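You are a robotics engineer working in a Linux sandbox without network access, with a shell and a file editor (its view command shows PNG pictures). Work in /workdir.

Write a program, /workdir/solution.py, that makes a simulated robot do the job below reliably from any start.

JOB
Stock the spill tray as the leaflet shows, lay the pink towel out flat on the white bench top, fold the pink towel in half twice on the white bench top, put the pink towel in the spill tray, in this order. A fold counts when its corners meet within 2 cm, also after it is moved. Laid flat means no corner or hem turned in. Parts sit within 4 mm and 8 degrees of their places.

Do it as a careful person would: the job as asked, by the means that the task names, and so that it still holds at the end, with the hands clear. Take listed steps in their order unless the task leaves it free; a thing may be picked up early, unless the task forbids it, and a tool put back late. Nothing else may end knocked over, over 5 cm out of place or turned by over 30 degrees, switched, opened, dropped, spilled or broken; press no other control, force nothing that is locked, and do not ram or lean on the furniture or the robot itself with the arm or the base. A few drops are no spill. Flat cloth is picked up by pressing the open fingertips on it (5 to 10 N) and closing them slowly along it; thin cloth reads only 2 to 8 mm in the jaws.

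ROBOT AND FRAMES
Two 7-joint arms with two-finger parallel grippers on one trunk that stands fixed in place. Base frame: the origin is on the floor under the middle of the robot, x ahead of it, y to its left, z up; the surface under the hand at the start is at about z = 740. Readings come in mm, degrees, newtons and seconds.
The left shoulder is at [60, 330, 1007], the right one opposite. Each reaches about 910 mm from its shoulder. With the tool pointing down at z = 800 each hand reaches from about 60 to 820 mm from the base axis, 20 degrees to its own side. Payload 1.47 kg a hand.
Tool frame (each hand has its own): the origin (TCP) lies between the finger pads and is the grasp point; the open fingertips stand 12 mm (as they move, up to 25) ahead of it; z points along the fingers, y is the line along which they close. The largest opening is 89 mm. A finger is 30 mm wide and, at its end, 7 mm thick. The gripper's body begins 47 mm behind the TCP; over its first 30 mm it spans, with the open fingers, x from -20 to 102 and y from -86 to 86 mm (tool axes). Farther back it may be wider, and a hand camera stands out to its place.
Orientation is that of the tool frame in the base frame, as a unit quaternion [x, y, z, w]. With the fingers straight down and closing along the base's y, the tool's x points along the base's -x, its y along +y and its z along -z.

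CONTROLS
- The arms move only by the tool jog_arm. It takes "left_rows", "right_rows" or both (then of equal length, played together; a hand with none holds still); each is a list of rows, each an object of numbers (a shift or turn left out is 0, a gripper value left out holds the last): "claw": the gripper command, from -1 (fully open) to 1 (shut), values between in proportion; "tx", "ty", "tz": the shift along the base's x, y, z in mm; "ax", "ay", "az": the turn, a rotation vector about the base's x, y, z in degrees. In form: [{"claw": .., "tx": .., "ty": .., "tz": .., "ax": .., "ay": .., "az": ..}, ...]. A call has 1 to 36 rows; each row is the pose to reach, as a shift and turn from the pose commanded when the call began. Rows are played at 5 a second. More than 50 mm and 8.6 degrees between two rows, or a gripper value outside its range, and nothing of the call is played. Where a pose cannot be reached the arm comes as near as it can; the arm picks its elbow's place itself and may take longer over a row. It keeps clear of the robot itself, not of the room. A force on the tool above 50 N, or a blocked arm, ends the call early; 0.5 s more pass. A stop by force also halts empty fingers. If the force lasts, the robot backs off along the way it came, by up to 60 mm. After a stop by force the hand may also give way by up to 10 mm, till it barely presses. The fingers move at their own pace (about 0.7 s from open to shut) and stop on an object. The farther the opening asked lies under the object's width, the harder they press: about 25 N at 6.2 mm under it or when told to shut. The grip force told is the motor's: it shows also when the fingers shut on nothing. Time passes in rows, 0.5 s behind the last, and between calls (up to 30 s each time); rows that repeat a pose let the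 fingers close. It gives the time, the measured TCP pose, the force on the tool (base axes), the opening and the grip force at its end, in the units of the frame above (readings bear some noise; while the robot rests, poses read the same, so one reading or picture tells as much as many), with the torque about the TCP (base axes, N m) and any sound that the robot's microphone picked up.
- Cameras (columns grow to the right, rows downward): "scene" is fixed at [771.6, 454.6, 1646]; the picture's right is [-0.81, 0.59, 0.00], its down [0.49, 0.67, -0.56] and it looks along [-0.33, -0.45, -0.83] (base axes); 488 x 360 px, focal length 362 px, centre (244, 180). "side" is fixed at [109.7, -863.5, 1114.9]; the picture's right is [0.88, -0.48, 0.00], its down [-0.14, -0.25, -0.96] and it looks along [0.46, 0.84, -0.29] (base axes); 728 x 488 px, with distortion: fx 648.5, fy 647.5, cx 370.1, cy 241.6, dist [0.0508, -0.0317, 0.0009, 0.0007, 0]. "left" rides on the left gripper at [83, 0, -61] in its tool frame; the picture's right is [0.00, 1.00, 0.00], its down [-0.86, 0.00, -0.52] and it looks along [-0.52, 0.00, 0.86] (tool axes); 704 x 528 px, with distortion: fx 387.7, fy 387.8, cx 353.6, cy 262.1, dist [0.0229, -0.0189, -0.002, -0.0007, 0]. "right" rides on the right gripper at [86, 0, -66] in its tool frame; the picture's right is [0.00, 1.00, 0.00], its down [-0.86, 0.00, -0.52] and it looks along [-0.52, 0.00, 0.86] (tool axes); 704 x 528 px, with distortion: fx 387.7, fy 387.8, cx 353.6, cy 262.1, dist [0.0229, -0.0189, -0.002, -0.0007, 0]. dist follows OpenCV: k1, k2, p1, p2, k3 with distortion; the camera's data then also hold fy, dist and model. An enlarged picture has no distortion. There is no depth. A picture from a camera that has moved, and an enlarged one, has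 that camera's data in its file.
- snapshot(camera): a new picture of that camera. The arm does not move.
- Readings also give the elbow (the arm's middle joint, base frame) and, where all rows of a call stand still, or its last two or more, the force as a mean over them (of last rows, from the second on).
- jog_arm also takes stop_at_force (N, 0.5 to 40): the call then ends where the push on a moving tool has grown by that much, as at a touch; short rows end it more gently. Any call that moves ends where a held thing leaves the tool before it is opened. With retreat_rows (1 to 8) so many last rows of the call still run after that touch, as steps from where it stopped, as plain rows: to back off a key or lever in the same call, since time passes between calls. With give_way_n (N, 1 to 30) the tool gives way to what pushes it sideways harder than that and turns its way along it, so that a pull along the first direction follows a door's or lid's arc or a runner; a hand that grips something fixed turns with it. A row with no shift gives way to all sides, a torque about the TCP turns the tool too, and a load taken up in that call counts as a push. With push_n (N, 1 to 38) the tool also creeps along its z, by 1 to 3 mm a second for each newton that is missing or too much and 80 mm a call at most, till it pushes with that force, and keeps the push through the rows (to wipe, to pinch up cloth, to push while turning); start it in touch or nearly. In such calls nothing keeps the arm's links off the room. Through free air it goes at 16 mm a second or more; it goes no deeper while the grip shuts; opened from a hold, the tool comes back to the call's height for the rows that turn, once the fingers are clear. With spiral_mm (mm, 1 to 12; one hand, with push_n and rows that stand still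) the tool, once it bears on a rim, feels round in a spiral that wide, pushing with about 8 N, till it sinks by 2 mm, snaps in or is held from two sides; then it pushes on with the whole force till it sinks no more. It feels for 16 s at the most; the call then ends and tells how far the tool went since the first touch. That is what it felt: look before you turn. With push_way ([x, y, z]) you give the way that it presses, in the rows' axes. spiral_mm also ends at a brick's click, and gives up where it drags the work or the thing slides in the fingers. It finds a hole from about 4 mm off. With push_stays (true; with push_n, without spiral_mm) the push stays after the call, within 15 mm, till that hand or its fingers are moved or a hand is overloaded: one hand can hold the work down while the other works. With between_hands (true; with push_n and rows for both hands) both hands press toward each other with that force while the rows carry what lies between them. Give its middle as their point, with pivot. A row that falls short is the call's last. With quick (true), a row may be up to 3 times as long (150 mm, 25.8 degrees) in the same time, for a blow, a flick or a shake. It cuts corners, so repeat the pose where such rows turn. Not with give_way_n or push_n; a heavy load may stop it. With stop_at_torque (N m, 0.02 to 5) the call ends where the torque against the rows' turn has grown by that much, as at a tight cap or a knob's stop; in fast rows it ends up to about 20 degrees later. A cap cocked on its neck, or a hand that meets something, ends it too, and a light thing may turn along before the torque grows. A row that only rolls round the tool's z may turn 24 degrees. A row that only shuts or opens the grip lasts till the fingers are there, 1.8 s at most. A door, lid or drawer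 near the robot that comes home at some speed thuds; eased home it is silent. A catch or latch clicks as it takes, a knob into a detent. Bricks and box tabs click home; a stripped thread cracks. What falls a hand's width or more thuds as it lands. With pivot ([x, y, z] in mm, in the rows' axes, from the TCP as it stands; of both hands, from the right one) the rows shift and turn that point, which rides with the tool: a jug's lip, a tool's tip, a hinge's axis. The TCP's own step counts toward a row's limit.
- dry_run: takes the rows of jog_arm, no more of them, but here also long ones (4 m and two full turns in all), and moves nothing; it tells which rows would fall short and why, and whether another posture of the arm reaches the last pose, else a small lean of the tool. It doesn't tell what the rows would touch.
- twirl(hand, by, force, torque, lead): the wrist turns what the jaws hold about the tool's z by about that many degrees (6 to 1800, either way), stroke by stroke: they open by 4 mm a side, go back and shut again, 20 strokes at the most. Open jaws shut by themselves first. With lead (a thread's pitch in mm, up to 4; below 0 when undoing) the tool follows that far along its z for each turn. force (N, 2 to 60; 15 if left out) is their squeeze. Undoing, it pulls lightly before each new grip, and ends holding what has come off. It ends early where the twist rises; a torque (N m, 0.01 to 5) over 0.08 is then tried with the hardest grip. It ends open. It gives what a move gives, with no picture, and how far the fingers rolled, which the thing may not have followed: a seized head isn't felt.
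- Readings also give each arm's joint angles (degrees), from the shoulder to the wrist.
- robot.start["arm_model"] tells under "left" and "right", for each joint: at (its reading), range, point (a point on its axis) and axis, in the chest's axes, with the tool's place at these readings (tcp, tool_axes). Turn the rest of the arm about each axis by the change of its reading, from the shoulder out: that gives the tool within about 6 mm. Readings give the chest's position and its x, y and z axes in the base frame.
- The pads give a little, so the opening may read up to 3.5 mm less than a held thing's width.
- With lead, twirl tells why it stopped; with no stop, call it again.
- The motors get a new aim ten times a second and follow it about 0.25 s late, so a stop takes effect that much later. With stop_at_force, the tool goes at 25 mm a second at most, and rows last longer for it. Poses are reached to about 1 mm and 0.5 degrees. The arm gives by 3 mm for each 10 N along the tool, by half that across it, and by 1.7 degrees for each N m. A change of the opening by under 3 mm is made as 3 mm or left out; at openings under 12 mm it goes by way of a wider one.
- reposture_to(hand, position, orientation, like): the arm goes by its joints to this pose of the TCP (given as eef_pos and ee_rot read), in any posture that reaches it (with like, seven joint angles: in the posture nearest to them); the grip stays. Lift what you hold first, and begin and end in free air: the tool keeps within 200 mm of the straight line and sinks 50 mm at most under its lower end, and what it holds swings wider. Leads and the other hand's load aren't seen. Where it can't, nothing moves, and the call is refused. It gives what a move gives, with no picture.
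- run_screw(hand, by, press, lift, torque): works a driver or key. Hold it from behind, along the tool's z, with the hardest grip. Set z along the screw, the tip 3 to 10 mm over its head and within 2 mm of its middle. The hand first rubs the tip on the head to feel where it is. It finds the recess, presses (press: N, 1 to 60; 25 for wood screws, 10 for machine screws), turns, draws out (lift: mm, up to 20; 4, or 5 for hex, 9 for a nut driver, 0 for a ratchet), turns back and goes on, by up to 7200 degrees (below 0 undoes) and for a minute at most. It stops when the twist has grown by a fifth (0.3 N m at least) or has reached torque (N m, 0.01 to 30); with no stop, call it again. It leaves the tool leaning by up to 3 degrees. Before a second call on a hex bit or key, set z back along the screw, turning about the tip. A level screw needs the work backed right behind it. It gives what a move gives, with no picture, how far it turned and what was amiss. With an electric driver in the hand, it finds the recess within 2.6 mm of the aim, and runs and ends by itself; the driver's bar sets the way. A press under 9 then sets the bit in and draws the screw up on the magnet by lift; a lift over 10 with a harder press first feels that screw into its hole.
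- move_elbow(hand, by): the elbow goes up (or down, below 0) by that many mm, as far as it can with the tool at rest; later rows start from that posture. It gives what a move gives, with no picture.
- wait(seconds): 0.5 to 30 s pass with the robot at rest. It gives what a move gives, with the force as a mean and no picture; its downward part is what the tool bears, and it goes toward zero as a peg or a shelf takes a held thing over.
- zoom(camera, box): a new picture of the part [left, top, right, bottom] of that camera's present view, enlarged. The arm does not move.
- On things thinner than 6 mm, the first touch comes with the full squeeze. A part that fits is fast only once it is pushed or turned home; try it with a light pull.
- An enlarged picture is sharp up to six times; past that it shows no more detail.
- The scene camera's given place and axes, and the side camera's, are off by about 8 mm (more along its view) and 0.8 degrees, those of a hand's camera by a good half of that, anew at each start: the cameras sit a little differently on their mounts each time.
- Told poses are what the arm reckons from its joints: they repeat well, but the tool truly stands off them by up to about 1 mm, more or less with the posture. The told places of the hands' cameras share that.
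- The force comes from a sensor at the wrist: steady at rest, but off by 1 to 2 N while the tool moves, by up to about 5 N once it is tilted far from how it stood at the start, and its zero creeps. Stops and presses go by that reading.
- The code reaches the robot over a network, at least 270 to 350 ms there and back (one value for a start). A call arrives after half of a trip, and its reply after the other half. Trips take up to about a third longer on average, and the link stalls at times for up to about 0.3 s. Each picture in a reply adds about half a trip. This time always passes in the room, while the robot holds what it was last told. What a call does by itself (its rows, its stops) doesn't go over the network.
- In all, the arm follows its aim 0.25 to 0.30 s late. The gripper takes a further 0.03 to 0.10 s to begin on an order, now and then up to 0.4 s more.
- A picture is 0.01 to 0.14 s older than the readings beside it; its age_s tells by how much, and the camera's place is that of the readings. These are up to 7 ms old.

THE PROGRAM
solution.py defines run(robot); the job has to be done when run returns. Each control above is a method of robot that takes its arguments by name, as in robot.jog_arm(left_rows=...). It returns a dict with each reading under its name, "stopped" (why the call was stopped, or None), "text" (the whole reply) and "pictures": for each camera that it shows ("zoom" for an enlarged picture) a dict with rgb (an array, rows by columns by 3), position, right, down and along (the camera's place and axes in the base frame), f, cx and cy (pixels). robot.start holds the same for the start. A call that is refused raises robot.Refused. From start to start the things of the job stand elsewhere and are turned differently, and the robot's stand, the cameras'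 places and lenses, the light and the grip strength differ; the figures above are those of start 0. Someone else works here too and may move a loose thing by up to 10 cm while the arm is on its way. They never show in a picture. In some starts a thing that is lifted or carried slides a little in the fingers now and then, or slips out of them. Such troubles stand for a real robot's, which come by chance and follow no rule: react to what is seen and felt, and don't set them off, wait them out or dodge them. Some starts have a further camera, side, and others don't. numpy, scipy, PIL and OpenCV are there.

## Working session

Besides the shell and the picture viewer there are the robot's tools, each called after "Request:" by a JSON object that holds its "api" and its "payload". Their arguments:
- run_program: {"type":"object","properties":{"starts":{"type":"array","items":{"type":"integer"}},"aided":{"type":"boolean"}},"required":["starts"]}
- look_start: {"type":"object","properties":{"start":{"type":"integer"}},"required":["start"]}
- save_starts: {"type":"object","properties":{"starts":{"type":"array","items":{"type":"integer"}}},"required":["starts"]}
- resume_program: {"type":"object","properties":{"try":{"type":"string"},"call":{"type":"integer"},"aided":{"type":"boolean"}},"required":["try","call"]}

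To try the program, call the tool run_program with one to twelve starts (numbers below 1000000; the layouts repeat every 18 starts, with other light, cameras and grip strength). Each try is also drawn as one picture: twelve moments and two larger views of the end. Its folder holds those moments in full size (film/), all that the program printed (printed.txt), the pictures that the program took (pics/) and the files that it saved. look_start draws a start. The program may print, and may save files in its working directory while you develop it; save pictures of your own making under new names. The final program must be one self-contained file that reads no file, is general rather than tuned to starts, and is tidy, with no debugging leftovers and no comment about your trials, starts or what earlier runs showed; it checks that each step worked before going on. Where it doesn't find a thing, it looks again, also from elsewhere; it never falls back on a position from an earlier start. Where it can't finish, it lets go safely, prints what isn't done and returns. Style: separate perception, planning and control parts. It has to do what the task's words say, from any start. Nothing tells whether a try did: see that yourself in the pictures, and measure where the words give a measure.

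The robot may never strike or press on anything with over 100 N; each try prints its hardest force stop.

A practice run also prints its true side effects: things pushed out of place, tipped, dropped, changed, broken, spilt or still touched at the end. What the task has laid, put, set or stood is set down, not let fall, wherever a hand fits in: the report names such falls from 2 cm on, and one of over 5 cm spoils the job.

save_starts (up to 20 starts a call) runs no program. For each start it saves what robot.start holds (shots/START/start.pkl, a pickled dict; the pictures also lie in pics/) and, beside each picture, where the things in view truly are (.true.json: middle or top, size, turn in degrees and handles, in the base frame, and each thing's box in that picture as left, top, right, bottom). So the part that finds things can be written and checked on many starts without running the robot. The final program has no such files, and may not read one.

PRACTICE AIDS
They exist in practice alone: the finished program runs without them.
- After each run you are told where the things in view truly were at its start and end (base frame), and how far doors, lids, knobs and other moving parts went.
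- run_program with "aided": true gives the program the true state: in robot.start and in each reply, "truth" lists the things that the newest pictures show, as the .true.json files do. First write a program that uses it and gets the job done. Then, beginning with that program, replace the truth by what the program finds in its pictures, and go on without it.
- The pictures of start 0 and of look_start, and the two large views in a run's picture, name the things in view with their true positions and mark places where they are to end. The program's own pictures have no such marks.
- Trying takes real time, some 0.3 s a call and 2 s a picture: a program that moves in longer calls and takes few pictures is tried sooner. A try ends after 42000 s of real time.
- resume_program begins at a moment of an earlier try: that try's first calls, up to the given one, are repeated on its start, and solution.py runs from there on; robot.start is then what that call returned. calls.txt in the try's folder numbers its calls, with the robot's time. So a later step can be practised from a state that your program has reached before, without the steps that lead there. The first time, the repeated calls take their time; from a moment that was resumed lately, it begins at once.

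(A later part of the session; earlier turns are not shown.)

```bash
cd /workdir && wc -l src/*.py dev/*.py && cat src/a_geometry.py src/b_things.py
```

```text
   233 src/a_geometry.py
   137 src/b_things.py
   223 src/c_percept.py
   223 src/d_percept2.py
   284 src/h_plan.py
   119 src/m_control.py
   141 src/p_bench.py
   188 src/q_stock.py
    16 dev/common.py
     4 dev/ed.py
     9 dev/m2.py
     8 dev/m3.py
    18 dev/montage.py
    12 dev/show.py
    13 dev/t1.py
    20 dev/t10.py
    27 dev/t11.py
    26 dev/t2.py
    37 dev/t3.py
    17 dev/t4.py
    26 dev/t5.py
    14 dev/t6.py
    13 dev/t7.py
    15 dev/t8.py
    10 dev/t9.py
    31 dev/x_e1.py
    30 dev/x_e2.py
    20 dev/x_e3.py
    32 dev/x_e4.py
    21 dev/x_e5.py
    19 dev/x_e6.py
    39 dev/x_gather.py
    60 dev/x_spy.py
    10 dev/x_stock.py
    65 dev/x_tw.py
     1 dev/x_var.py
  2161 total
"""Stock the spill tray, spread the pink towel, fold it twice and put it in the tray.

Parts: geometry, perception, planning, control, and the job that ties them together.
Units are mm, degrees and newtons, in the robot's base frame.
"""
import itertools
from dataclasses import dataclass, field, replace

import cv2
import numpy as np
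from scipy import ndimage
from scipy.optimize import least_squares, minimize
from scipy.spatial import ConvexHull
from scipy.spatial.transform import Rotation

# ======================================================================================
# Geometry
# ======================================================================================

BENCH_Z = 740.0
HANDS = ("left", "right")
SIDE = {"left": 1.0, "right": -1.0}
OTHER = {"left": "right", "right": "left"}
FINGERS_DOWN = np.diag([-1.0, 1.0, -1.0])
UP = np.array([0.0, 0.0, 1.0])


class Trouble(Exception):
    """A step could not be done."""


def heading(degrees):
    return np.array([np.cos(np.radians(degrees)), np.sin(np.radians(degrees))])


def bearing(vector):
    return float(np.degrees(np.arctan2(vector[1], vector[0])))


def wrap(angle, period=360.0):
    return (angle + period / 2) % period - period / 2


def norm(vector):
    return float(np.linalg.norm(vector))


def unit(vector):
    return np.asarray(vector, float) / max(norm(vector), 1e-9)


def across(vector):
    return np.array([-vector[1], vector[0]])


def turn2(degrees):
    c, s = heading(degrees)
    return np.array([[c, -s], [s, c]])


def turn3(rotvec_degrees):
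    return Rotation.from_rotvec(np.radians(rotvec_degrees)).as_matrix()


def turn_onto(first, second):
    """The smallest turn that takes one direction onto another."""
    axis = np.cross(first, second)
    return turn3(unit(axis) * np.degrees(np.arctan2(norm(axis), first @ second)))


def at_height(xy, z):
    """Plane points, one or many, raised to the height z."""
    xy = np.asarray(xy, float)[..., :2]
    return np.concatenate([xy, np.broadcast_to(np.asarray(z, float)[..., None], xy.shape[:-1] + (1,))], -1)


def rectangle(size, centre=(0.0, 0.0)):
    return np.array([[-1, -1], [1, -1], [1, 1], [-1, 1]]) * np.asarray(size, float) / 2 + centre


def circle(diameter, centre=(0.0, 0.0), count=32):
    return heading(np.arange(count) * 360.0 / count).T * diameter / 2 + centre


def outside_by(polygon, points):
    """Signed distance of plane points from a convex, anticlockwise polygon (below 0 inside)."""
    points = np.atleast_2d(points)[:, :2]
    edges = np.roll(polygon, -1, 0) - polygon
    offsets = points[:, None] - polygon[None]
    share = np.clip((offsets * edges).sum(-1) / np.maximum((edges ** 2).sum(-1), 1e-9), 0, 1)
    distance = np.linalg.norm(offsets - share[..., None] * edges, axis=-1).min(1)
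    inside = (edges[:, 0] * offsets[..., 1] - edges[:, 1] * offsets[..., 0] >= 0).all(1)
    return np.where(inside, -distance, distance)


@dataclass(frozen=True)
class Place:
    """Where a thing stands on the bench."""
    xy: np.ndarray
    yaw: float = 0.0

    def to_base(self, local):
        local = np.asarray(local, float)
        return np.concatenate([local[..., :2] @ turn2(self.yaw).T + self.xy, local[..., 2:]], -1)

    def to_local(self, points):
        points = np.asarray(points, float)
        return np.concatenate([(points[..., :2] - self.xy) @ turn2(self.yaw), points[..., 2:]], -1)


class Rigid:
    """Something with a place, pos, and its own axes, the columns of axes."""

    def to_base(self, local):
        return np.asarray(local, float) @ self.axes.T + self.pos

    def to_local(self, points):
        return (np.asarray(points, float) - self.pos) @ self.axes

    def relative(self, frame):
        return Frame(self.to_local(frame.pos), self.axes.T @ frame.axes)

    def carrying(self, frame):
        return Frame(self.to_base(frame.pos), self.axes @ frame.axes)


@dataclass(frozen=True)
class Frame(Rigid):
    """An item's pose, in the base frame or a hand's: pos is its foot, and its z runs to its top."""
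    pos: np.ndarray
    axes: np.ndarray

    @property
    def is_upright(self):
        return self.axes[2, 2] > 0.9

    @property
    def yaw(self):
        return bearing(self.axes[:, 0 if self.is_upright else 2])


@dataclass(frozen=True)
class Pose(Rigid):
    """A hand's pose.

    yaw is the way its camera faces, counted without wrapping as the wrist winds up; lean is
    the level direction that the fingers are swung toward, its length being the angle.
    """
    pos: np.ndarray
    yaw: float
    lean: np.ndarray = field(default_factory=lambda: np.zeros(2))

    @property
    def axes(self):
        return turn3([self.lean[1], -self.lean[0], 0.0]) @ turn3(self.yaw * UP) @ FINGERS_DOWN

    @staticmethod
    def from_axes(pos, axes, near_yaw):
        fingers = axes[:, 2]
        lean = unit(fingers[:2]) * np.degrees(np.arctan2(norm(fingers[:2]), -fingers[2]))
        yaw = bearing(-(turn3([-lean[1], lean[0], 0.0]) @ axes)[:, 0])
        return Pose(np.array(pos, float), near_yaw + wrap(yaw - near_yaw), lean)

    def shifted(self, shift):
        return replace(self, pos=self.pos + np.append(shift, [0.0] * (3 - len(shift))))

    def at_z(self, z):
        return replace(self, pos=at_height(self.pos, z))

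    def toward(self, other, share):
        return Pose(self.pos + share * (other.pos - self.pos), self.yaw + share * (other.yaw - self.yaw),
                    self.lean + share * (other.lean - self.lean))


def turn_between(first, second):
    return float(np.hypot(second.yaw - first.yaw, norm(second.lean - first.lean)))


class View:
    """A picture with its camera model. mount is the camera's error: a turn and a shift in its own axes."""

    def __init__(self, picture, mount=None, hand_pose=None, opening=None):
        self.rgb = np.ascontiguousarray(picture["rgb"], np.uint8)
        self.hand_pose, self.opening = hand_pose, opening
        self.told_axes = Rotation.from_matrix(
            np.array([picture["right"], picture["down"], picture["along"]], float).T).as_matrix()
        self.told_position = np.array(picture["position"], float)
        self.matrix = np.array([[picture["f"], 0, picture["cx"] - 0.5],
                                [0, picture.get("fy", picture["f"]), picture["cy"] - 0.5], [0, 0, 1.0]])
        self.distortion = np.array(picture.get("dist", np.zeros(5)), float)
        self.set_mount(np.zeros(6) if mount is None else mount)

    def set_mount(self, mount):
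        self.mount = np.array(mount, float)
        self.axes = self.told_axes @ turn3(mount[:3])
        self.position = self.told_position + self.told_axes @ mount[3:]

    def project(self, points):
        """Pixels of base points; points behind or far beside the camera land far outside the picture."""
        local = (np.asarray(points, float) - self.position) @ self.axes
        depth = np.maximum(local[..., 2], 1e-3)
        x, y = np.clip(local[..., 0] / depth, -20, 20), np.clip(local[..., 1] / depth, -20, 20)
        k1, k2, p1, p2, k3 = self.distortion
        r2 = np.minimum(x * x + y * y, 2.0)
        radial = 1 + r2 * (k1 + r2 * (k2 + r2 * k3))
        u = x * radial + 2 * p1 * x * y + p2 * (r2 + 2 * x * x)
        v = y * radial + 2 * p2 * x * y + p1 * (r2 + 2 * y * y)
        return np.stack([u, v], -1) * np.diag(self.matrix)[:2] + self.matrix[:2, 2]

    def rays(self, pixels):
        pixels = np.asarray(pixels, float)
        flat = cv2.undistortPoints(pixels.reshape(-1, 1, 2), self.matrix, self.distortion).reshape(pixels.shape)
        return at_height(flat, 1.0) @ self.axes.T

    def on_level(self, pixels, z):
        """Where the rays through these pixels meet the height z."""
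        rays = self.rays(pixels)
        return self.position + rays * ((z - self.position[2]) / np.minimum(rays[..., 2:], -1e-6))

    def shows(self, pixels, margin=2.0):
        rows, columns = self.rgb.shape[:2]
        return ((pixels[..., 0] >= margin) & (pixels[..., 0] <= columns - 1 - margin)
                & (pixels[..., 1] >= margin) & (pixels[..., 1] <= rows - 1 - margin))

    def pixel_size(self, point):
        """Millimetres that one pixel covers at this point."""
        return float((np.asarray(point) - self.position) @ self.axes[:, 2]) / self.matrix[0, 0]


def sample(image, pixels):
    """Image values between pixels, for an array of pixel places of shape (a, b, 2)."""
    return cv2.remap(image, pixels.astype(np.float32), None, cv2.INTER_LINEAR, borderMode=cv2.BORDER_CONSTANT)


# ======================================================================================
# The things of the job
# ======================================================================================

@dataclass(frozen=True)
class Tint:
    hue: float
    spread: float
    least_saturation: float


YELLOW = Tint(46, 9, 0.42)
PINK = Tint(345, 13, 0.19)


@dataclass(frozen=True)
class Item:
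    """A part of the kit: a cylinder (one size) or a box (two), and its pocket along the tray's rack.

    Its mark tells its top end: a height, and the HSV channel that is lower there than at the mirrored height.
    """
    name: str
    tint: Tint
    size: tuple
    height: float
    pocket_x: float
    grip_height: float
    mark: tuple
    tinted_size: tuple
    tinted_from: float = 0.0

    @property
    def is_round(self):
        return len(self.size) == 1

    @property
    def radius(self):
        return self.size[0] / 2 if self.is_round else norm(self.size) / 2


def cross_section(size, centre=(0.0, 0.0)):
    return circle(size[0], centre) if len(size) == 1 else rectangle(size, centre)


# In the order of the leaflet's steps.
KIT = (
    Item("disinfectant bottle", Tint(3, 8, 0.45), (40,), 112, -96.0, 70, (104, 2), (24,), 96),
    Item("absorbent shaker", Tint(127, 27, 0.22), (48,), 90, -41.0, 64, (83, 2), (48.6,)),
    Item("glove pack", Tint(275, 28, 0.22), (28, 46), 85, 8.5, 62, (64, 1), (28, 46)),
    Item("waste bag roll", Tint(23, 9, 0.42), (32,), 95, 51.0, 66, (66, 1), (32,)),
    Item("wipe pack", Tint(220, 14, 0.33), (36, 36), 75, 97.0, 58, (55, 1), (36, 36)),
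)

NECK = 12.0

TRAY_SIZE = (250.0, 270.0)
TRAY_TOP = BENCH_Z + 32.0
TRAY_FLOOR = BENCH_Z + 4.0
POCKET_Y = 98.5
POCKET_PLAY = 3.0
WELL_CENTRE = (0.0, -34.5)
WELL_SIZE = (240.0, 191.0)


def pocket_outline(item):
    return cross_section([side + POCKET_PLAY for side in item.size], (item.pocket_x, POCKET_Y))


LEAFLET_FOOT = (420.0, 193.0)
LEAFLET_BOARD = 300.0
LEAFLET_SLOPE = 62.0
LEAFLET_PICTURES = [(along, up) for along in (-152.0, -51.0, 50.0, 151.0) for up in (55.0, 186.0)]


def on_leaflet(spots):
    """Points of the leaflet's board, given along it and up it, in the leaflet's own frame."""
    spots = np.asarray(spots, float)
    run, rise = heading(LEAFLET_SLOPE)
    return np.stack([spots[:, 0], spots[:, 1] * run - LEAFLET_FOOT[1] / 2, BENCH_Z + spots[:, 1] * rise], -1)


def leaflet_solid():
    board = on_leaflet(rectangle((LEAFLET_FOOT[0], LEAFLET_BOARD), (0, LEAFLET_BOARD / 2)))
    return np.vstack([board, at_height(rectangle(LEAFLET_FOOT), BENCH_Z)])


def prism(outline, low, high):
    return np.vstack([at_height(outline, low), at_height(outline, high)])


def item_body(item):
    """The corners of an item below its neck, in its own frame."""
    return prism(cross_section(item.size), 0.0, item.tinted_from - NECK if item.tinted_from else item.height)


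def item_solid(item, tinted=False):
    """The corners of an item, or of its coloured part, in its own frame."""
    coloured = prism(cross_section(item.tinted_size), item.tinted_from, item.height)
    return coloured if tinted or not item.tinted_from else np.vstack([item_body(item), coloured])


def item_middle(item, frame):
    return frame.to_base(item.height / 2 * UP)


def resting(item, xy, axes, level=BENCH_Z):
    """The item turned to these axes, with its middle over xy and its lowest point at that level."""
    lowest = (item_solid(item) @ axes[2]).min()
    return Frame(at_height(xy - item.height / 2 * axes[:2, 2], level - lowest), axes)


def tray_solid(tray, grow=0.0):
    return tray.to_base(prism(rectangle(np.add(TRAY_SIZE, 2 * grow)), BENCH_Z, TRAY_TOP))


def tray_parts(tray):
    """The tray's rack and walls as convex solids."""
    width, depth = TRAY_SIZE
    rack = depth / 2 - WELL_CENTRE[1] - WELL_SIZE[1] / 2
    sides = [rectangle((width, rack), (0, (depth - rack) / 2)), rectangle((width, 5), (0, 2.5 - depth / 2)),
             rectangle((5, depth), (width / 2 - 2.5, 0)), rectangle((5, depth), (2.5 - width / 2, 0))]
    return [tray.to_base(prism(side, BENCH_Z, TRAY_TOP)) for side in sides]


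def fingertip_lead(opening):
    """How far the fingertips stand ahead of the TCP; they advance as the fingers close."""
    return float(np.interp(opening, [0, 20, 40, 60, 75, 89], [25, 24.7, 23, 19.8, 16.3, 12]))


def finger_solids(opening):
    """The pads and knuckles of both fingers, as convex solids in the tool frame."""
    half, lead = opening / 2, fingertip_lead(opening)
    parts = [((-15, 15), (half, half + 7), (lead - 62, lead)), ((-8, 8), (half + 7, half + 15), (lead - 62, lead - 7)),
             ((-17, 17), (half + 3, half + 36), (-80, lead - 43)), ((-17, 17), (0, 86), (-85, -62))]
    return [np.array(list(itertools.product(*part)), float) * [1, side, 1] for part in parts for side in (-1, 1)]
```

```bash
cd /workdir && cat src/c_percept.py src/d_percept2.py
```

```text
# ======================================================================================
# Perception: colours and edges
# ======================================================================================

def colours(view):
    """The picture without its colour cast, as smoothed RGB and HSV arrays."""
    if not hasattr(view, "balanced"):
        rgb = view.rgb.astype(np.float32)
        some = rgb[::4, ::4].reshape(-1, 3)
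        top = some.max(1)
        greys = some[(top - some.min(1) < 0.16 * top) & (top > 110) & (top < 250)]
        if len(greys) > 200:
            rgb /= np.median(greys / greys.mean(1, keepdims=True), 0)
        view.balanced = cv2.GaussianBlur(rgb, (0, 0), 0.8)
        view.hsv = cv2.cvtColor(view.balanced / 255, cv2.COLOR_RGB2HSV)
    return view.balanced, view.hsv


def tint_mask(view, tint):
    hue, saturation, value = cv2.split(colours(view)[1])
    return (np.abs(wrap(hue - tint.hue)) < tint.spread) & (saturation > tint.least_saturation) & (value > 0.14)


def tint_strength(view, tint):
    """How much of this hue each pixel holds; 0 for all greys."""
    weights = np.cos(np.radians(tint.hue - np.array([0.0, 120.0, 240.0]))) * 2 / 3
    return colours(view)[0] @ weights.astype(np.float32)


def brightness(view):
    return colours(view)[0] @ np.array([0.45, 0.45, 0.1], np.float32)


def hull_of(points):
    return cv2.convexHull(np.asarray(points, np.float32))[:, 0].astype(float)


def area_of(outline):
    return float(cv2.contourArea(np.asarray(outline, np.float32)))


def silhouette(view, solid):
    return hull_of(view.project(solid))


def covered_by(view, solids, grow=0):
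    """The pixels that these convex solids cover."""
    mask = np.zeros(view.rgb.shape[:2], np.uint8)
    for solid in solids:
        if ((solid - view.position) @ view.axes[:, 2]).min() > 0:
            cv2.fillConvexPoly(mask, np.round(silhouette(view, solid)).astype(np.int32), 1)
    return cv2.dilate(mask, np.ones((2 * grow + 1,) * 2)) > 0


def finger_mask(view):
    """The pixels that a hand's own fingers cover."""
    if not hasattr(view, "fingers"):
        solids = [] if view.hand_pose is None else map(view.hand_pose.to_base, finger_solids(view.opening))
        view.fingers = covered_by(view, solids, 5)
    return view.fingers


def along_outline(outline, spacing):
    """Evenly spaced points on a closed outline, with the way that it runs at each."""
    points, ways = [], []
    for first, second in zip(outline, np.roll(outline, -1, 0)):
        count = max(int(norm(second - first) / spacing), 1)
        points.append(first + np.outer((np.arange(count) + 0.5) / count, second - first))
        ways.append(np.tile(unit(second - first), (count, 1)))
    return np.concatenate(points), np.concatenate(ways)


def find_edges(image, pixels, normals, reach, least_step):
    """How far along each normal the nearest strong edge lies, and whether there is one.

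    In an image of one channel an edge is a fall; in a colour image it is any change.
    """
    steps = np.arange(-reach - 1.0, reach + 1.01, 0.5)
    profile = sample(image, pixels[:, None] + steps[None, :, None] * normals[:, None])
    fall = profile[:, :-4] - profile[:, 4:]
    if fall.ndim == 3:
        fall = np.linalg.norm(fall, axis=2)
    best = np.argmax(fall * (1 - 0.3 * (steps[2:-2] / reach) ** 2), 1)
    inner = np.clip(best, 1, fall.shape[1] - 2)
    before, peak, after = (fall[np.arange(len(fall)), inner + k] for k in (-1, 0, 1))
    fine = np.clip((before - after) / np.minimum(2 * (before - 2 * peak + after), -1e-6), -1, 1)
    return steps[2:-2][inner] + 0.5 * fine, (best == inner) & (peak > least_step)


def clear_pixels(view, pixels, margin, hidden=False):
    rows, columns = view.rgb.shape[:2]
    at = np.clip(np.round(pixels).astype(int), 0, [columns - 1, rows - 1])
    return view.shows(pixels, margin) & ~(finger_mask(view) | hidden)[at[:, 1], at[:, 0]]


class LevelMap:
    """A grid of square cells on a level plane, for seeing pictures from straight above."""

    def __init__(self, low, high, cell):
        self.low, self.cell = np.array(low, float), cell
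        xs, ys = (np.arange(low[k], high[k], cell) for k in (0, 1))
        self.points = np.stack(np.meshgrid(xs, ys), -1)

    def to_xy(self, cells):
        return self.low + np.asarray(cells, float) * self.cell

    def to_cells(self, xy):
        return (np.asarray(xy, float)[..., :2] - self.low) / self.cell

    def resample(self, view, image, z):
        return sample(image.astype(np.float32), view.project(at_height(self.points, z)))

    def visible(self, view, z):
        return self.resample(view, ~finger_mask(view), z) > 0.99

    def fill(self, outline):
        mask = np.zeros(self.points.shape[:2], np.uint8)
        cv2.fillPoly(mask, [np.round(self.to_cells(outline) * 16).astype(np.int32)], 1, shift=4)
        return mask > 0


# ======================================================================================
# Perception: the tray, and the cameras' mounts
# ======================================================================================

def tray_templates(yaw, cell):
    """What the tray looks like from above: where it is yellow, and where its rack is light or dark."""
    grid = LevelMap((-208, -208), (208 + cell, 208 + cell), cell)
    place = Place(np.zeros(2), yaw)
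    body = grid.fill(place.to_base(rectangle(TRAY_SIZE)))
    around = grid.fill(place.to_base(rectangle(np.add(TRAY_SIZE, 60)))) & ~body
    rack = grid.fill(place.to_base(rectangle((TRAY_SIZE[0], 70), (0, POCKET_Y))))
    pockets = np.any([grid.fill(place.to_base(pocket_outline(item))) for item in KIT], 0)
    yellow = body / body.sum() - 0.7 * around / around.sum()
    shade = (rack & ~pockets) / (rack & ~pockets).sum() - pockets / pockets.sum()
    return yellow.astype(np.float32), shade.astype(np.float32)


def spot_tray(view, near=None):
    """The tray's rough place in one picture, or None."""
    cell = 4.0
    grid = (LevelMap((0, -950), (1150, 600), cell) if near is None
            else LevelMap(near.xy - 350, near.xy + 350, cell))
    mask = tint_mask(view, YELLOW)
    if mask.sum() < 500:
        return None
    light = np.clip(brightness(view) / np.percentile(brightness(view)[mask], 75), 0, 1) * mask
    seen = grid.visible(view, TRAY_TOP)
    yellow = np.where(seen, grid.resample(view, mask, TRAY_TOP), 0.4).astype(np.float32)
    shade = np.where(seen, grid.resample(view, light, TRAY_TOP), 0.6).astype(np.float32)
    best = (-np.inf, None)
    for yaw in np.arange(0, 360, 4.0) if near is None else near.yaw + np.arange(-48, 49, 3.0):
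        scores = sum(cv2.matchTemplate(image, template, cv2.TM_CCORR)
                     for image, template in zip((yellow, shade), tray_templates(yaw, cell)))
        _, score, _, at = cv2.minMaxLoc(scores)
        if score > best[0]:
            best = (score, Place(grid.to_xy(at) + 208, wrap(yaw)))
    return best[1] if best[0] > 0.6 else None


def tray_edges(view, tray, reach, hiding):
    """The tray's edges near their expected places: points of its model, their pixels, their normals, and
    the number of points at which an edge should have been seen."""
    eye = tray.to_local(view.position)
    rim, rim_ways = along_outline(rectangle(TRAY_SIZE), 6.0)
    outward = -across(rim_ways.T).T
    facing = ((eye[:2] - rim) * outward).sum(1) > 0
    groups = [(at_height(rim, np.where(facing, BENCH_Z, TRAY_TOP)), rim_ways, outward,
               tint_strength(view, YELLOW), 12.0)]
    points, ways = map(np.concatenate, zip(*(along_outline(pocket_outline(item), 4.0) for item in KIT)))
    groups.append((at_height(points, TRAY_TOP), ways, across(ways.T).T, brightness(view), 10.0))
    hidden = covered_by(view, hiding, int(reach) + 2)
    found, in_sight = [], 0
    for points, ways, sides, image, least_step in groups:
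        pixels, ahead, aside = (view.project(tray.to_base(points + at_height(shift, 0.0)))
                                for shift in (0 * ways, ways, sides))
        normals = across((ahead - pixels).T).T
        normals *= (np.sign(((aside - pixels) * normals).sum(1)) / np.linalg.norm(normals, axis=1))[:, None]
        offsets, good = find_edges(image, pixels, normals, reach, least_step)
        clear = clear_pixels(view, pixels, reach + 2, hidden)
        in_sight += clear.sum()
        found.append(np.hstack([points, pixels + offsets[:, None] * normals, normals])[good & clear])
    found = np.concatenate(found)
    return found[:, :3], found[:, 3:5], found[:, 5:], in_sight


def fit_tray(views, tray, place_doubt=50.0, free_mount=False, hiding=(), reaches=(14.0, 9.0, 5.0, 2.5, 2.0)):
    """Fit the tray's place, the camera's mount, or both, to the edges in one camera's pictures.

    Returns the place, the mount and the share of the edges in sight that agree with them in the poorest picture.
    """
    mount = views[0].mount
    free = np.array([place_doubt > 0] * 3 + [free_mount] * 6)
    values = np.concatenate([tray.xy, [tray.yaw], mount])
    expected = np.append(values[:3], np.zeros(6))
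    doubt = np.array([place_doubt, place_doubt, place_doubt / 3] + [0.6] * 3 + [5.0] * 3)

    def misses(chosen, edges):
        values[free] = chosen
        result = []
        for view, (points, pixels, normals, _) in zip(views, edges):
            view.set_mount(values[3:])
            result.append(((view.project(Place(values[:2], values[2]).to_base(points)) - pixels) * normals).sum(1))
        return result

    for reach_mm in reaches:
        place = Place(values[:2].copy(), values[2])
        edges = [tray_edges(view, place, max(reach_mm / view.pixel_size(at_height(place.xy, TRAY_TOP)), 2.0), hiding)
                 for view in views]
        if sum(len(found[0]) for found in edges) < 12:
            return tray, mount, 0.0
        fit = least_squares(lambda x: np.concatenate(misses(x, edges) + [(x - expected[free]) / doubt[free]]),
                            values[free], loss="cauchy", f_scale=reach_mm / 4)
        left_over = misses(fit.x, edges)
    share = min((np.abs(miss) < 1.2).sum() / max(found[3], 20) for miss, found in zip(left_over, edges))
    return Place(values[:2].copy(), values[2]), values[3:].copy(), share


def refine_tray(view, tray, hiding):
    """The tray's exact place, if the picture shows it within a few millimetres of the given one; else None."""
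    place, _, share = fit_tray([view], tray, place_doubt=0.5, hiding=hiding, reaches=(4.0, 2.5, 2.0))
    return place if share > 0.35 else None

# ======================================================================================
# Perception: the leaflet, the bench's edge and the items
# ======================================================================================

def spot_leaflet(views, tray):
    """The leaflet's place, from the pattern of its eight yellow pictures, or None."""
    centres = np.array(LEAFLET_PICTURES)
    inked = (centres[:, None] + [[0, 0], [-22, -3], [22, 3], [4, 14], [-4, -14]]).reshape(-1, 2)
    blank = (centres[:, None] + [[-50.5, 0], [50.5, 0], [-50.5, 25], [50.5, -25], [0, 72], [0, -44]]).reshape(-1, 2)
    spots = on_leaflet(np.vstack([inked, blank]))
    weights = np.append(np.full(len(inked), 1 / len(inked)), np.full(len(blank), -1 / len(blank)))
    images = [cv2.blur((tint_mask(view, Tint(46, 10, 0.25)) & ~covered_by(view, [tray_solid(tray, 25)]))
                       .astype(np.float32), (3, 3)) for view in views]

    def best_of(xs, ys, yaws):
        places = np.stack(np.meshgrid(xs, ys), -1).reshape(-1, 2)
        best = (-np.inf, None)
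        for yaw in yaws:
            points = Place(np.zeros(2), yaw).to_base(spots) + at_height(places, 0.0)[:, None]
            scores = sum(sample(image, view.project(points)) @ weights for view, image in zip(views, images))
            if scores.max() > best[0]:
                best = (scores.max(), Place(places[scores.argmax()], yaw))
        return best

    _, rough = best_of(np.arange(560, 1050, 16.0), np.arange(-650, 450, 16.0), np.arange(-130, -49, 8.0))
    near = np.arange(-24, 25, 4.0)
    score, place = best_of(rough.xy[0] + near, rough.xy[1] + near, rough.yaw + np.arange(-8, 9, 2.0))
    return place if score > 0.5 else None


def spot_front_edge(views, tray):
    """The x of the bench's front edge: the first long straight edge met on the way toward the robot, or None."""
    grid = LevelMap((120, -500), (460, 420), 2.0)
    steps = []
    for view in views:
        rgb, hsv = colours(view)
        usable = ~cv2.dilate((hsv[..., 1] * hsv[..., 2] > 0.15).astype(np.uint8), np.ones((7, 7))).astype(bool)
        usable &= ~finger_mask(view) & ~covered_by(view, [tray_solid(tray, 25)])
        seen = grid.resample(view, usable, BENCH_Z) > 0.99
        flat = grid.resample(view, rgb, BENCH_Z)
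        step = np.abs(flat[:, 4:] - flat[:, :-4]).max(-1)
        steps.append(np.where(seen[:, 4:] & seen[:, :-4], step, np.nan))
    steps = np.concatenate(steps)
    counts = np.isfinite(steps).sum(0)
    strength = np.array([np.nanpercentile(column, 35) if count > 100 else 0.0
                         for column, count in zip(steps.T, counts)])
    peaks = np.flatnonzero((strength > 9) & (strength == ndimage.maximum_filter1d(strength, 9)))
    return float(grid.to_xy([peaks[-1] + 2, 0])[0]) if len(peaks) else None


def overlap(first, second):
    """Shared area over joint area of two convex outlines."""
    shared = cv2.intersectConvexConvex(first.astype(np.float32), second.astype(np.float32))[0]
    return max(shared, 0.0) / max(area_of(first) + area_of(second) - shared, 1e-6)


def middle_of(outline):
    moments = cv2.moments(np.asarray(outline, np.float32))
    return np.array([moments["m10"], moments["m01"]]) / max(moments["m00"], 1e-6)


def blobs(view, item):
    """Convex outlines of the patches of an item's colour; patches that a label parts are also given joined."""
    mask = tint_mask(view, item.tint).astype(np.uint8)
    outlines = [hull_of(contour[:, 0]) for contour in cv2.findContours(mask, cv2.RETR_EXTERNAL,
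                                                                      cv2.CHAIN_APPROX_SIMPLE)[0]]
    outlines = sorted((o for o in outlines if area_of(o) > 12), key=area_of, reverse=True)[:10]
    joined = [hull_of(np.vstack(pair)) for pair in itertools.combinations(outlines, 2)
              if area_of(hull_of(np.vstack(pair))) < 3.5 * sum(map(area_of, pair))]
    return outlines + joined


def edge_share(view, solids, slack):
    """How much of these solids' outlines runs within so many millimetres of an edge in the picture, from 0 to 1."""
    pixels, ways = map(np.concatenate, zip(*(along_outline(silhouette(view, solid), 3.0) for solid in solids)))
    reach = max(2.0, round(slack / view.pixel_size(solids[0].mean(0))))
    steps = np.arange(-reach - 1.5, reach + 1.6)
    profile = sample(colours(view)[0], pixels[:, None] + steps[None, :, None] * across(ways.T).T[:, None])
    change = np.linalg.norm(profile[:, 3:] - profile[:, :-3], axis=2).max(1)
    seen = view.shows(pixels, reach + 2)
    return float(np.clip(change[seen] / 8 - 0.5, 0, 1).sum() / max(seen.sum(), 0.7 * len(seen)))


def likeness(view, item, frame, blob):
    """How well the item in this pose explains a patch of its colour, from 0 to 1."""
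    score = overlap(silhouette(view, frame.to_base(item_solid(item, tinted=True))), blob)
    if score < 0.4 or not item.tinted_from:
        return score
    return score * min(0.55 + 0.55 * edge_share(view, [frame.to_base(item_body(item))], 1.5), 1.0)


def mark_contrast(view, item, frame):
    """Above 0 where the item's mark lies at the end where this pose has it."""
    def level(height):
        band = covered_by(view, [frame.to_base(prism(0.8 * cross_section(item.size), height - 4, height + 4))])
        return colours(view)[1][band, item.mark[1]].mean() if band.any() else 0.0
    return level(item.height - item.mark[0]) - level(item.mark[0])


def attitudes(item, fallen):
    upright = [turn3(yaw * UP) for yaw in ([0.0] if item.is_round else np.arange(0.0, 180.0, 10.0))]
    lying = [turn3(yaw * UP) @ turn3([0.0, 90.0, 0.0]) @ turn3(roll * UP)
             for yaw in np.arange(0.0, 360.0 if item.tinted_from else 180.0, 6.0)
             for roll in ([0.0] if len(set(item.size)) == 1 else [0.0, 90.0])]
    return upright + lying if fallen else upright


def spot_item(view, item, levels_at, fallen):
    """Poses in which the item may rest, best first, each with its likeness; lying ones too if it may have fallen."""
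    tinted = item_solid(item, tinted=True)
    found = []
    for blob in blobs(view, item):
        middle = middle_of(blob)
        rough = view.on_level(middle, BENCH_Z + tinted[:, 2].mean())
        if not 0.1 < area_of(blob) * view.pixel_size(rough) ** 2 / (item.tinted_size[0] * np.ptp(tinted[:, 2])) < 5:
            continue
        tries = []
        for level, axes in itertools.product(levels_at(rough[:2]), attitudes(item, fallen)):
            frame = resting(item, rough[:2], axes, level)
            z = frame.to_base(tinted)[:, 2].mean()
            for _ in range(2):
                drawn = middle_of(silhouette(view, frame.to_base(tinted)))
                frame = replace(frame, pos=frame.pos + view.on_level(middle, z) - view.on_level(drawn, z))
            tries.append((likeness(view, item, frame, blob) - (0.0 if frame.is_upright else 0.05), frame))
        if tries:
            score, frame = max(tries, key=lambda entry: entry[0])
            if not frame.is_upright and not item.tinted_from and mark_contrast(view, item, frame) < 0:
                frame = Frame(frame.to_base(item.height * UP), turn3(180 * UP) @ frame.axes)
            found.append((score, frame))
    return sorted(found, key=lambda entry: -entry[0])


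def spot_in_hand(view, item, held):
    """Where a held item now sits in the tool frame: it may have slid down, or swung between the pads."""
    hand = view.hand_pose
    parts = [item_body(item), at_height(cross_section(item.tinted_size), item.height)]
    patches = blobs(view, item)

    def moved(slide, swing):
        turn = turn3([0.0, swing, 0.0])
        return Frame(turn @ (held.pos - slide * hand.axes[2]), turn @ held.axes)

    def edges(frame):
        return edge_share(view, [hand.carrying(frame).to_base(part) for part in parts], 2.0)

    def colour(frame):
        drawn = silhouette(view, hand.carrying(frame).to_base(item_solid(item, tinted=True)))
        drawn = hull_of(np.minimum(drawn, view.rgb.shape[1::-1]))
        return max([0.75 * (area_of(drawn) < 1200)] + [overlap(drawn, patch) for patch in patches])

    def best_of(swings):
        frames = [moved(slide, swing) for slide in np.arange(0.0, 47.0, 2.0) for swing in swings]
        return max(frames, key=lambda frame: edges(frame) + colour(frame))

    slid = best_of([0.0])
    if edges(slid) > 0.6:
        return slid
    swung = best_of(np.arange(-60.0, 61.0, 6.0))
    return swung if edges(swung) > edges(slid) + 0.15 else slid


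def fit_outline(view, image, solid_at, guess, doubt):
    """Fit the numbers that place a convex solid to the edges in an image of the view.

    Returns them, and the share of the solid's outline that was seen where it should be.
    """
    guess = values = np.array(guess, float)
    steps = 0.1 * np.eye(len(guess))

    def misses(numbers):
        return np.append(outside_by(silhouette(view, solid_at(numbers)), edge), (numbers - guess) / doubt)

    def slopes(numbers):
        return np.array([(misses(numbers + step) - misses(numbers - step)) / 0.2 for step in steps]).T

    for reach in (9.0, 6.0, 4.0, 2.5):
        pixels, ways = along_outline(silhouette(view, solid_at(values)), 2.0)
        normals = -across(ways.T).T
        offsets, good = find_edges(image, pixels, normals, reach, 3.0)
        good &= clear_pixels(view, pixels, reach + 2)
        if good.sum() < 12:
            return guess, 0.0
        edge = (pixels + offsets[:, None] * normals)[good]
        values = least_squares(misses, values, slopes, loss="cauchy", f_scale=reach / 4, max_nfev=15).x
    return values, float((np.abs(misses(values)[:len(edge)]) < 1.5).sum() / len(pixels))


def fit_top(view, item, frame):
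    """An upright item's exact pose, from the edge of its top face; and the share of that edge seen."""
    def face(numbers):
        outline = cross_section(np.add(item.tinted_size, numbers[3]))
        return Place(numbers[:2], numbers[2]).to_base(at_height(outline, frame.pos[2] + item.height))

    image = np.dstack([tint_strength(view, item.tint), 0.4 * brightness(view)])
    values, share = fit_outline(view, image, face, [*frame.pos[:2], frame.yaw, 0.0],
                                np.array([50.0, 50.0, 0.01 if item.is_round else 50.0, 1.0]))
    return Frame(at_height(values, frame.pos[2]), turn3(values[2] * UP)), share if abs(values[3]) < 3.0 else 0.0


def is_seated(view, item, pocket):
    """Whether the picture shows the item's top where it is when the item stands in its pocket."""
    face = pocket.to_base(at_height(cross_section(item.tinted_size), item.height))
    top = covered_by(view, [face])
    return bool(view.shows(view.project(face)).all() and tint_mask(view, item.tint)[top].mean() > 0.6
                and edge_share(view, [face], 3.0) > 0.6)


def spot_towel_outline(view):
    """The convex outline of the towel on the bench, if the picture shows all of it; else None."""
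    contours = cv2.findContours(towel_mask(view).astype(np.uint8), cv2.RETR_EXTERNAL, cv2.CHAIN_APPROX_NONE)[0]
    if not contours:
        return None
    pixels = max(contours, key=cv2.contourArea)[:, 0].astype(float)
    outline = hull_of(view.on_level(pixels, BENCH_Z + 10)[:, :2])
    return outline if clear_pixels(view, pixels, 2).mean() > 0.97 and area_of(outline) > 100 ** 2 else None


def towel_mask(view):
    mask = tint_mask(view, PINK).astype(np.uint8)
    return cv2.morphologyEx(cv2.morphologyEx(mask, cv2.MORPH_OPEN, np.ones((2, 2))), cv2.MORPH_CLOSE,
                            np.ones((3, 3))) > 0
```

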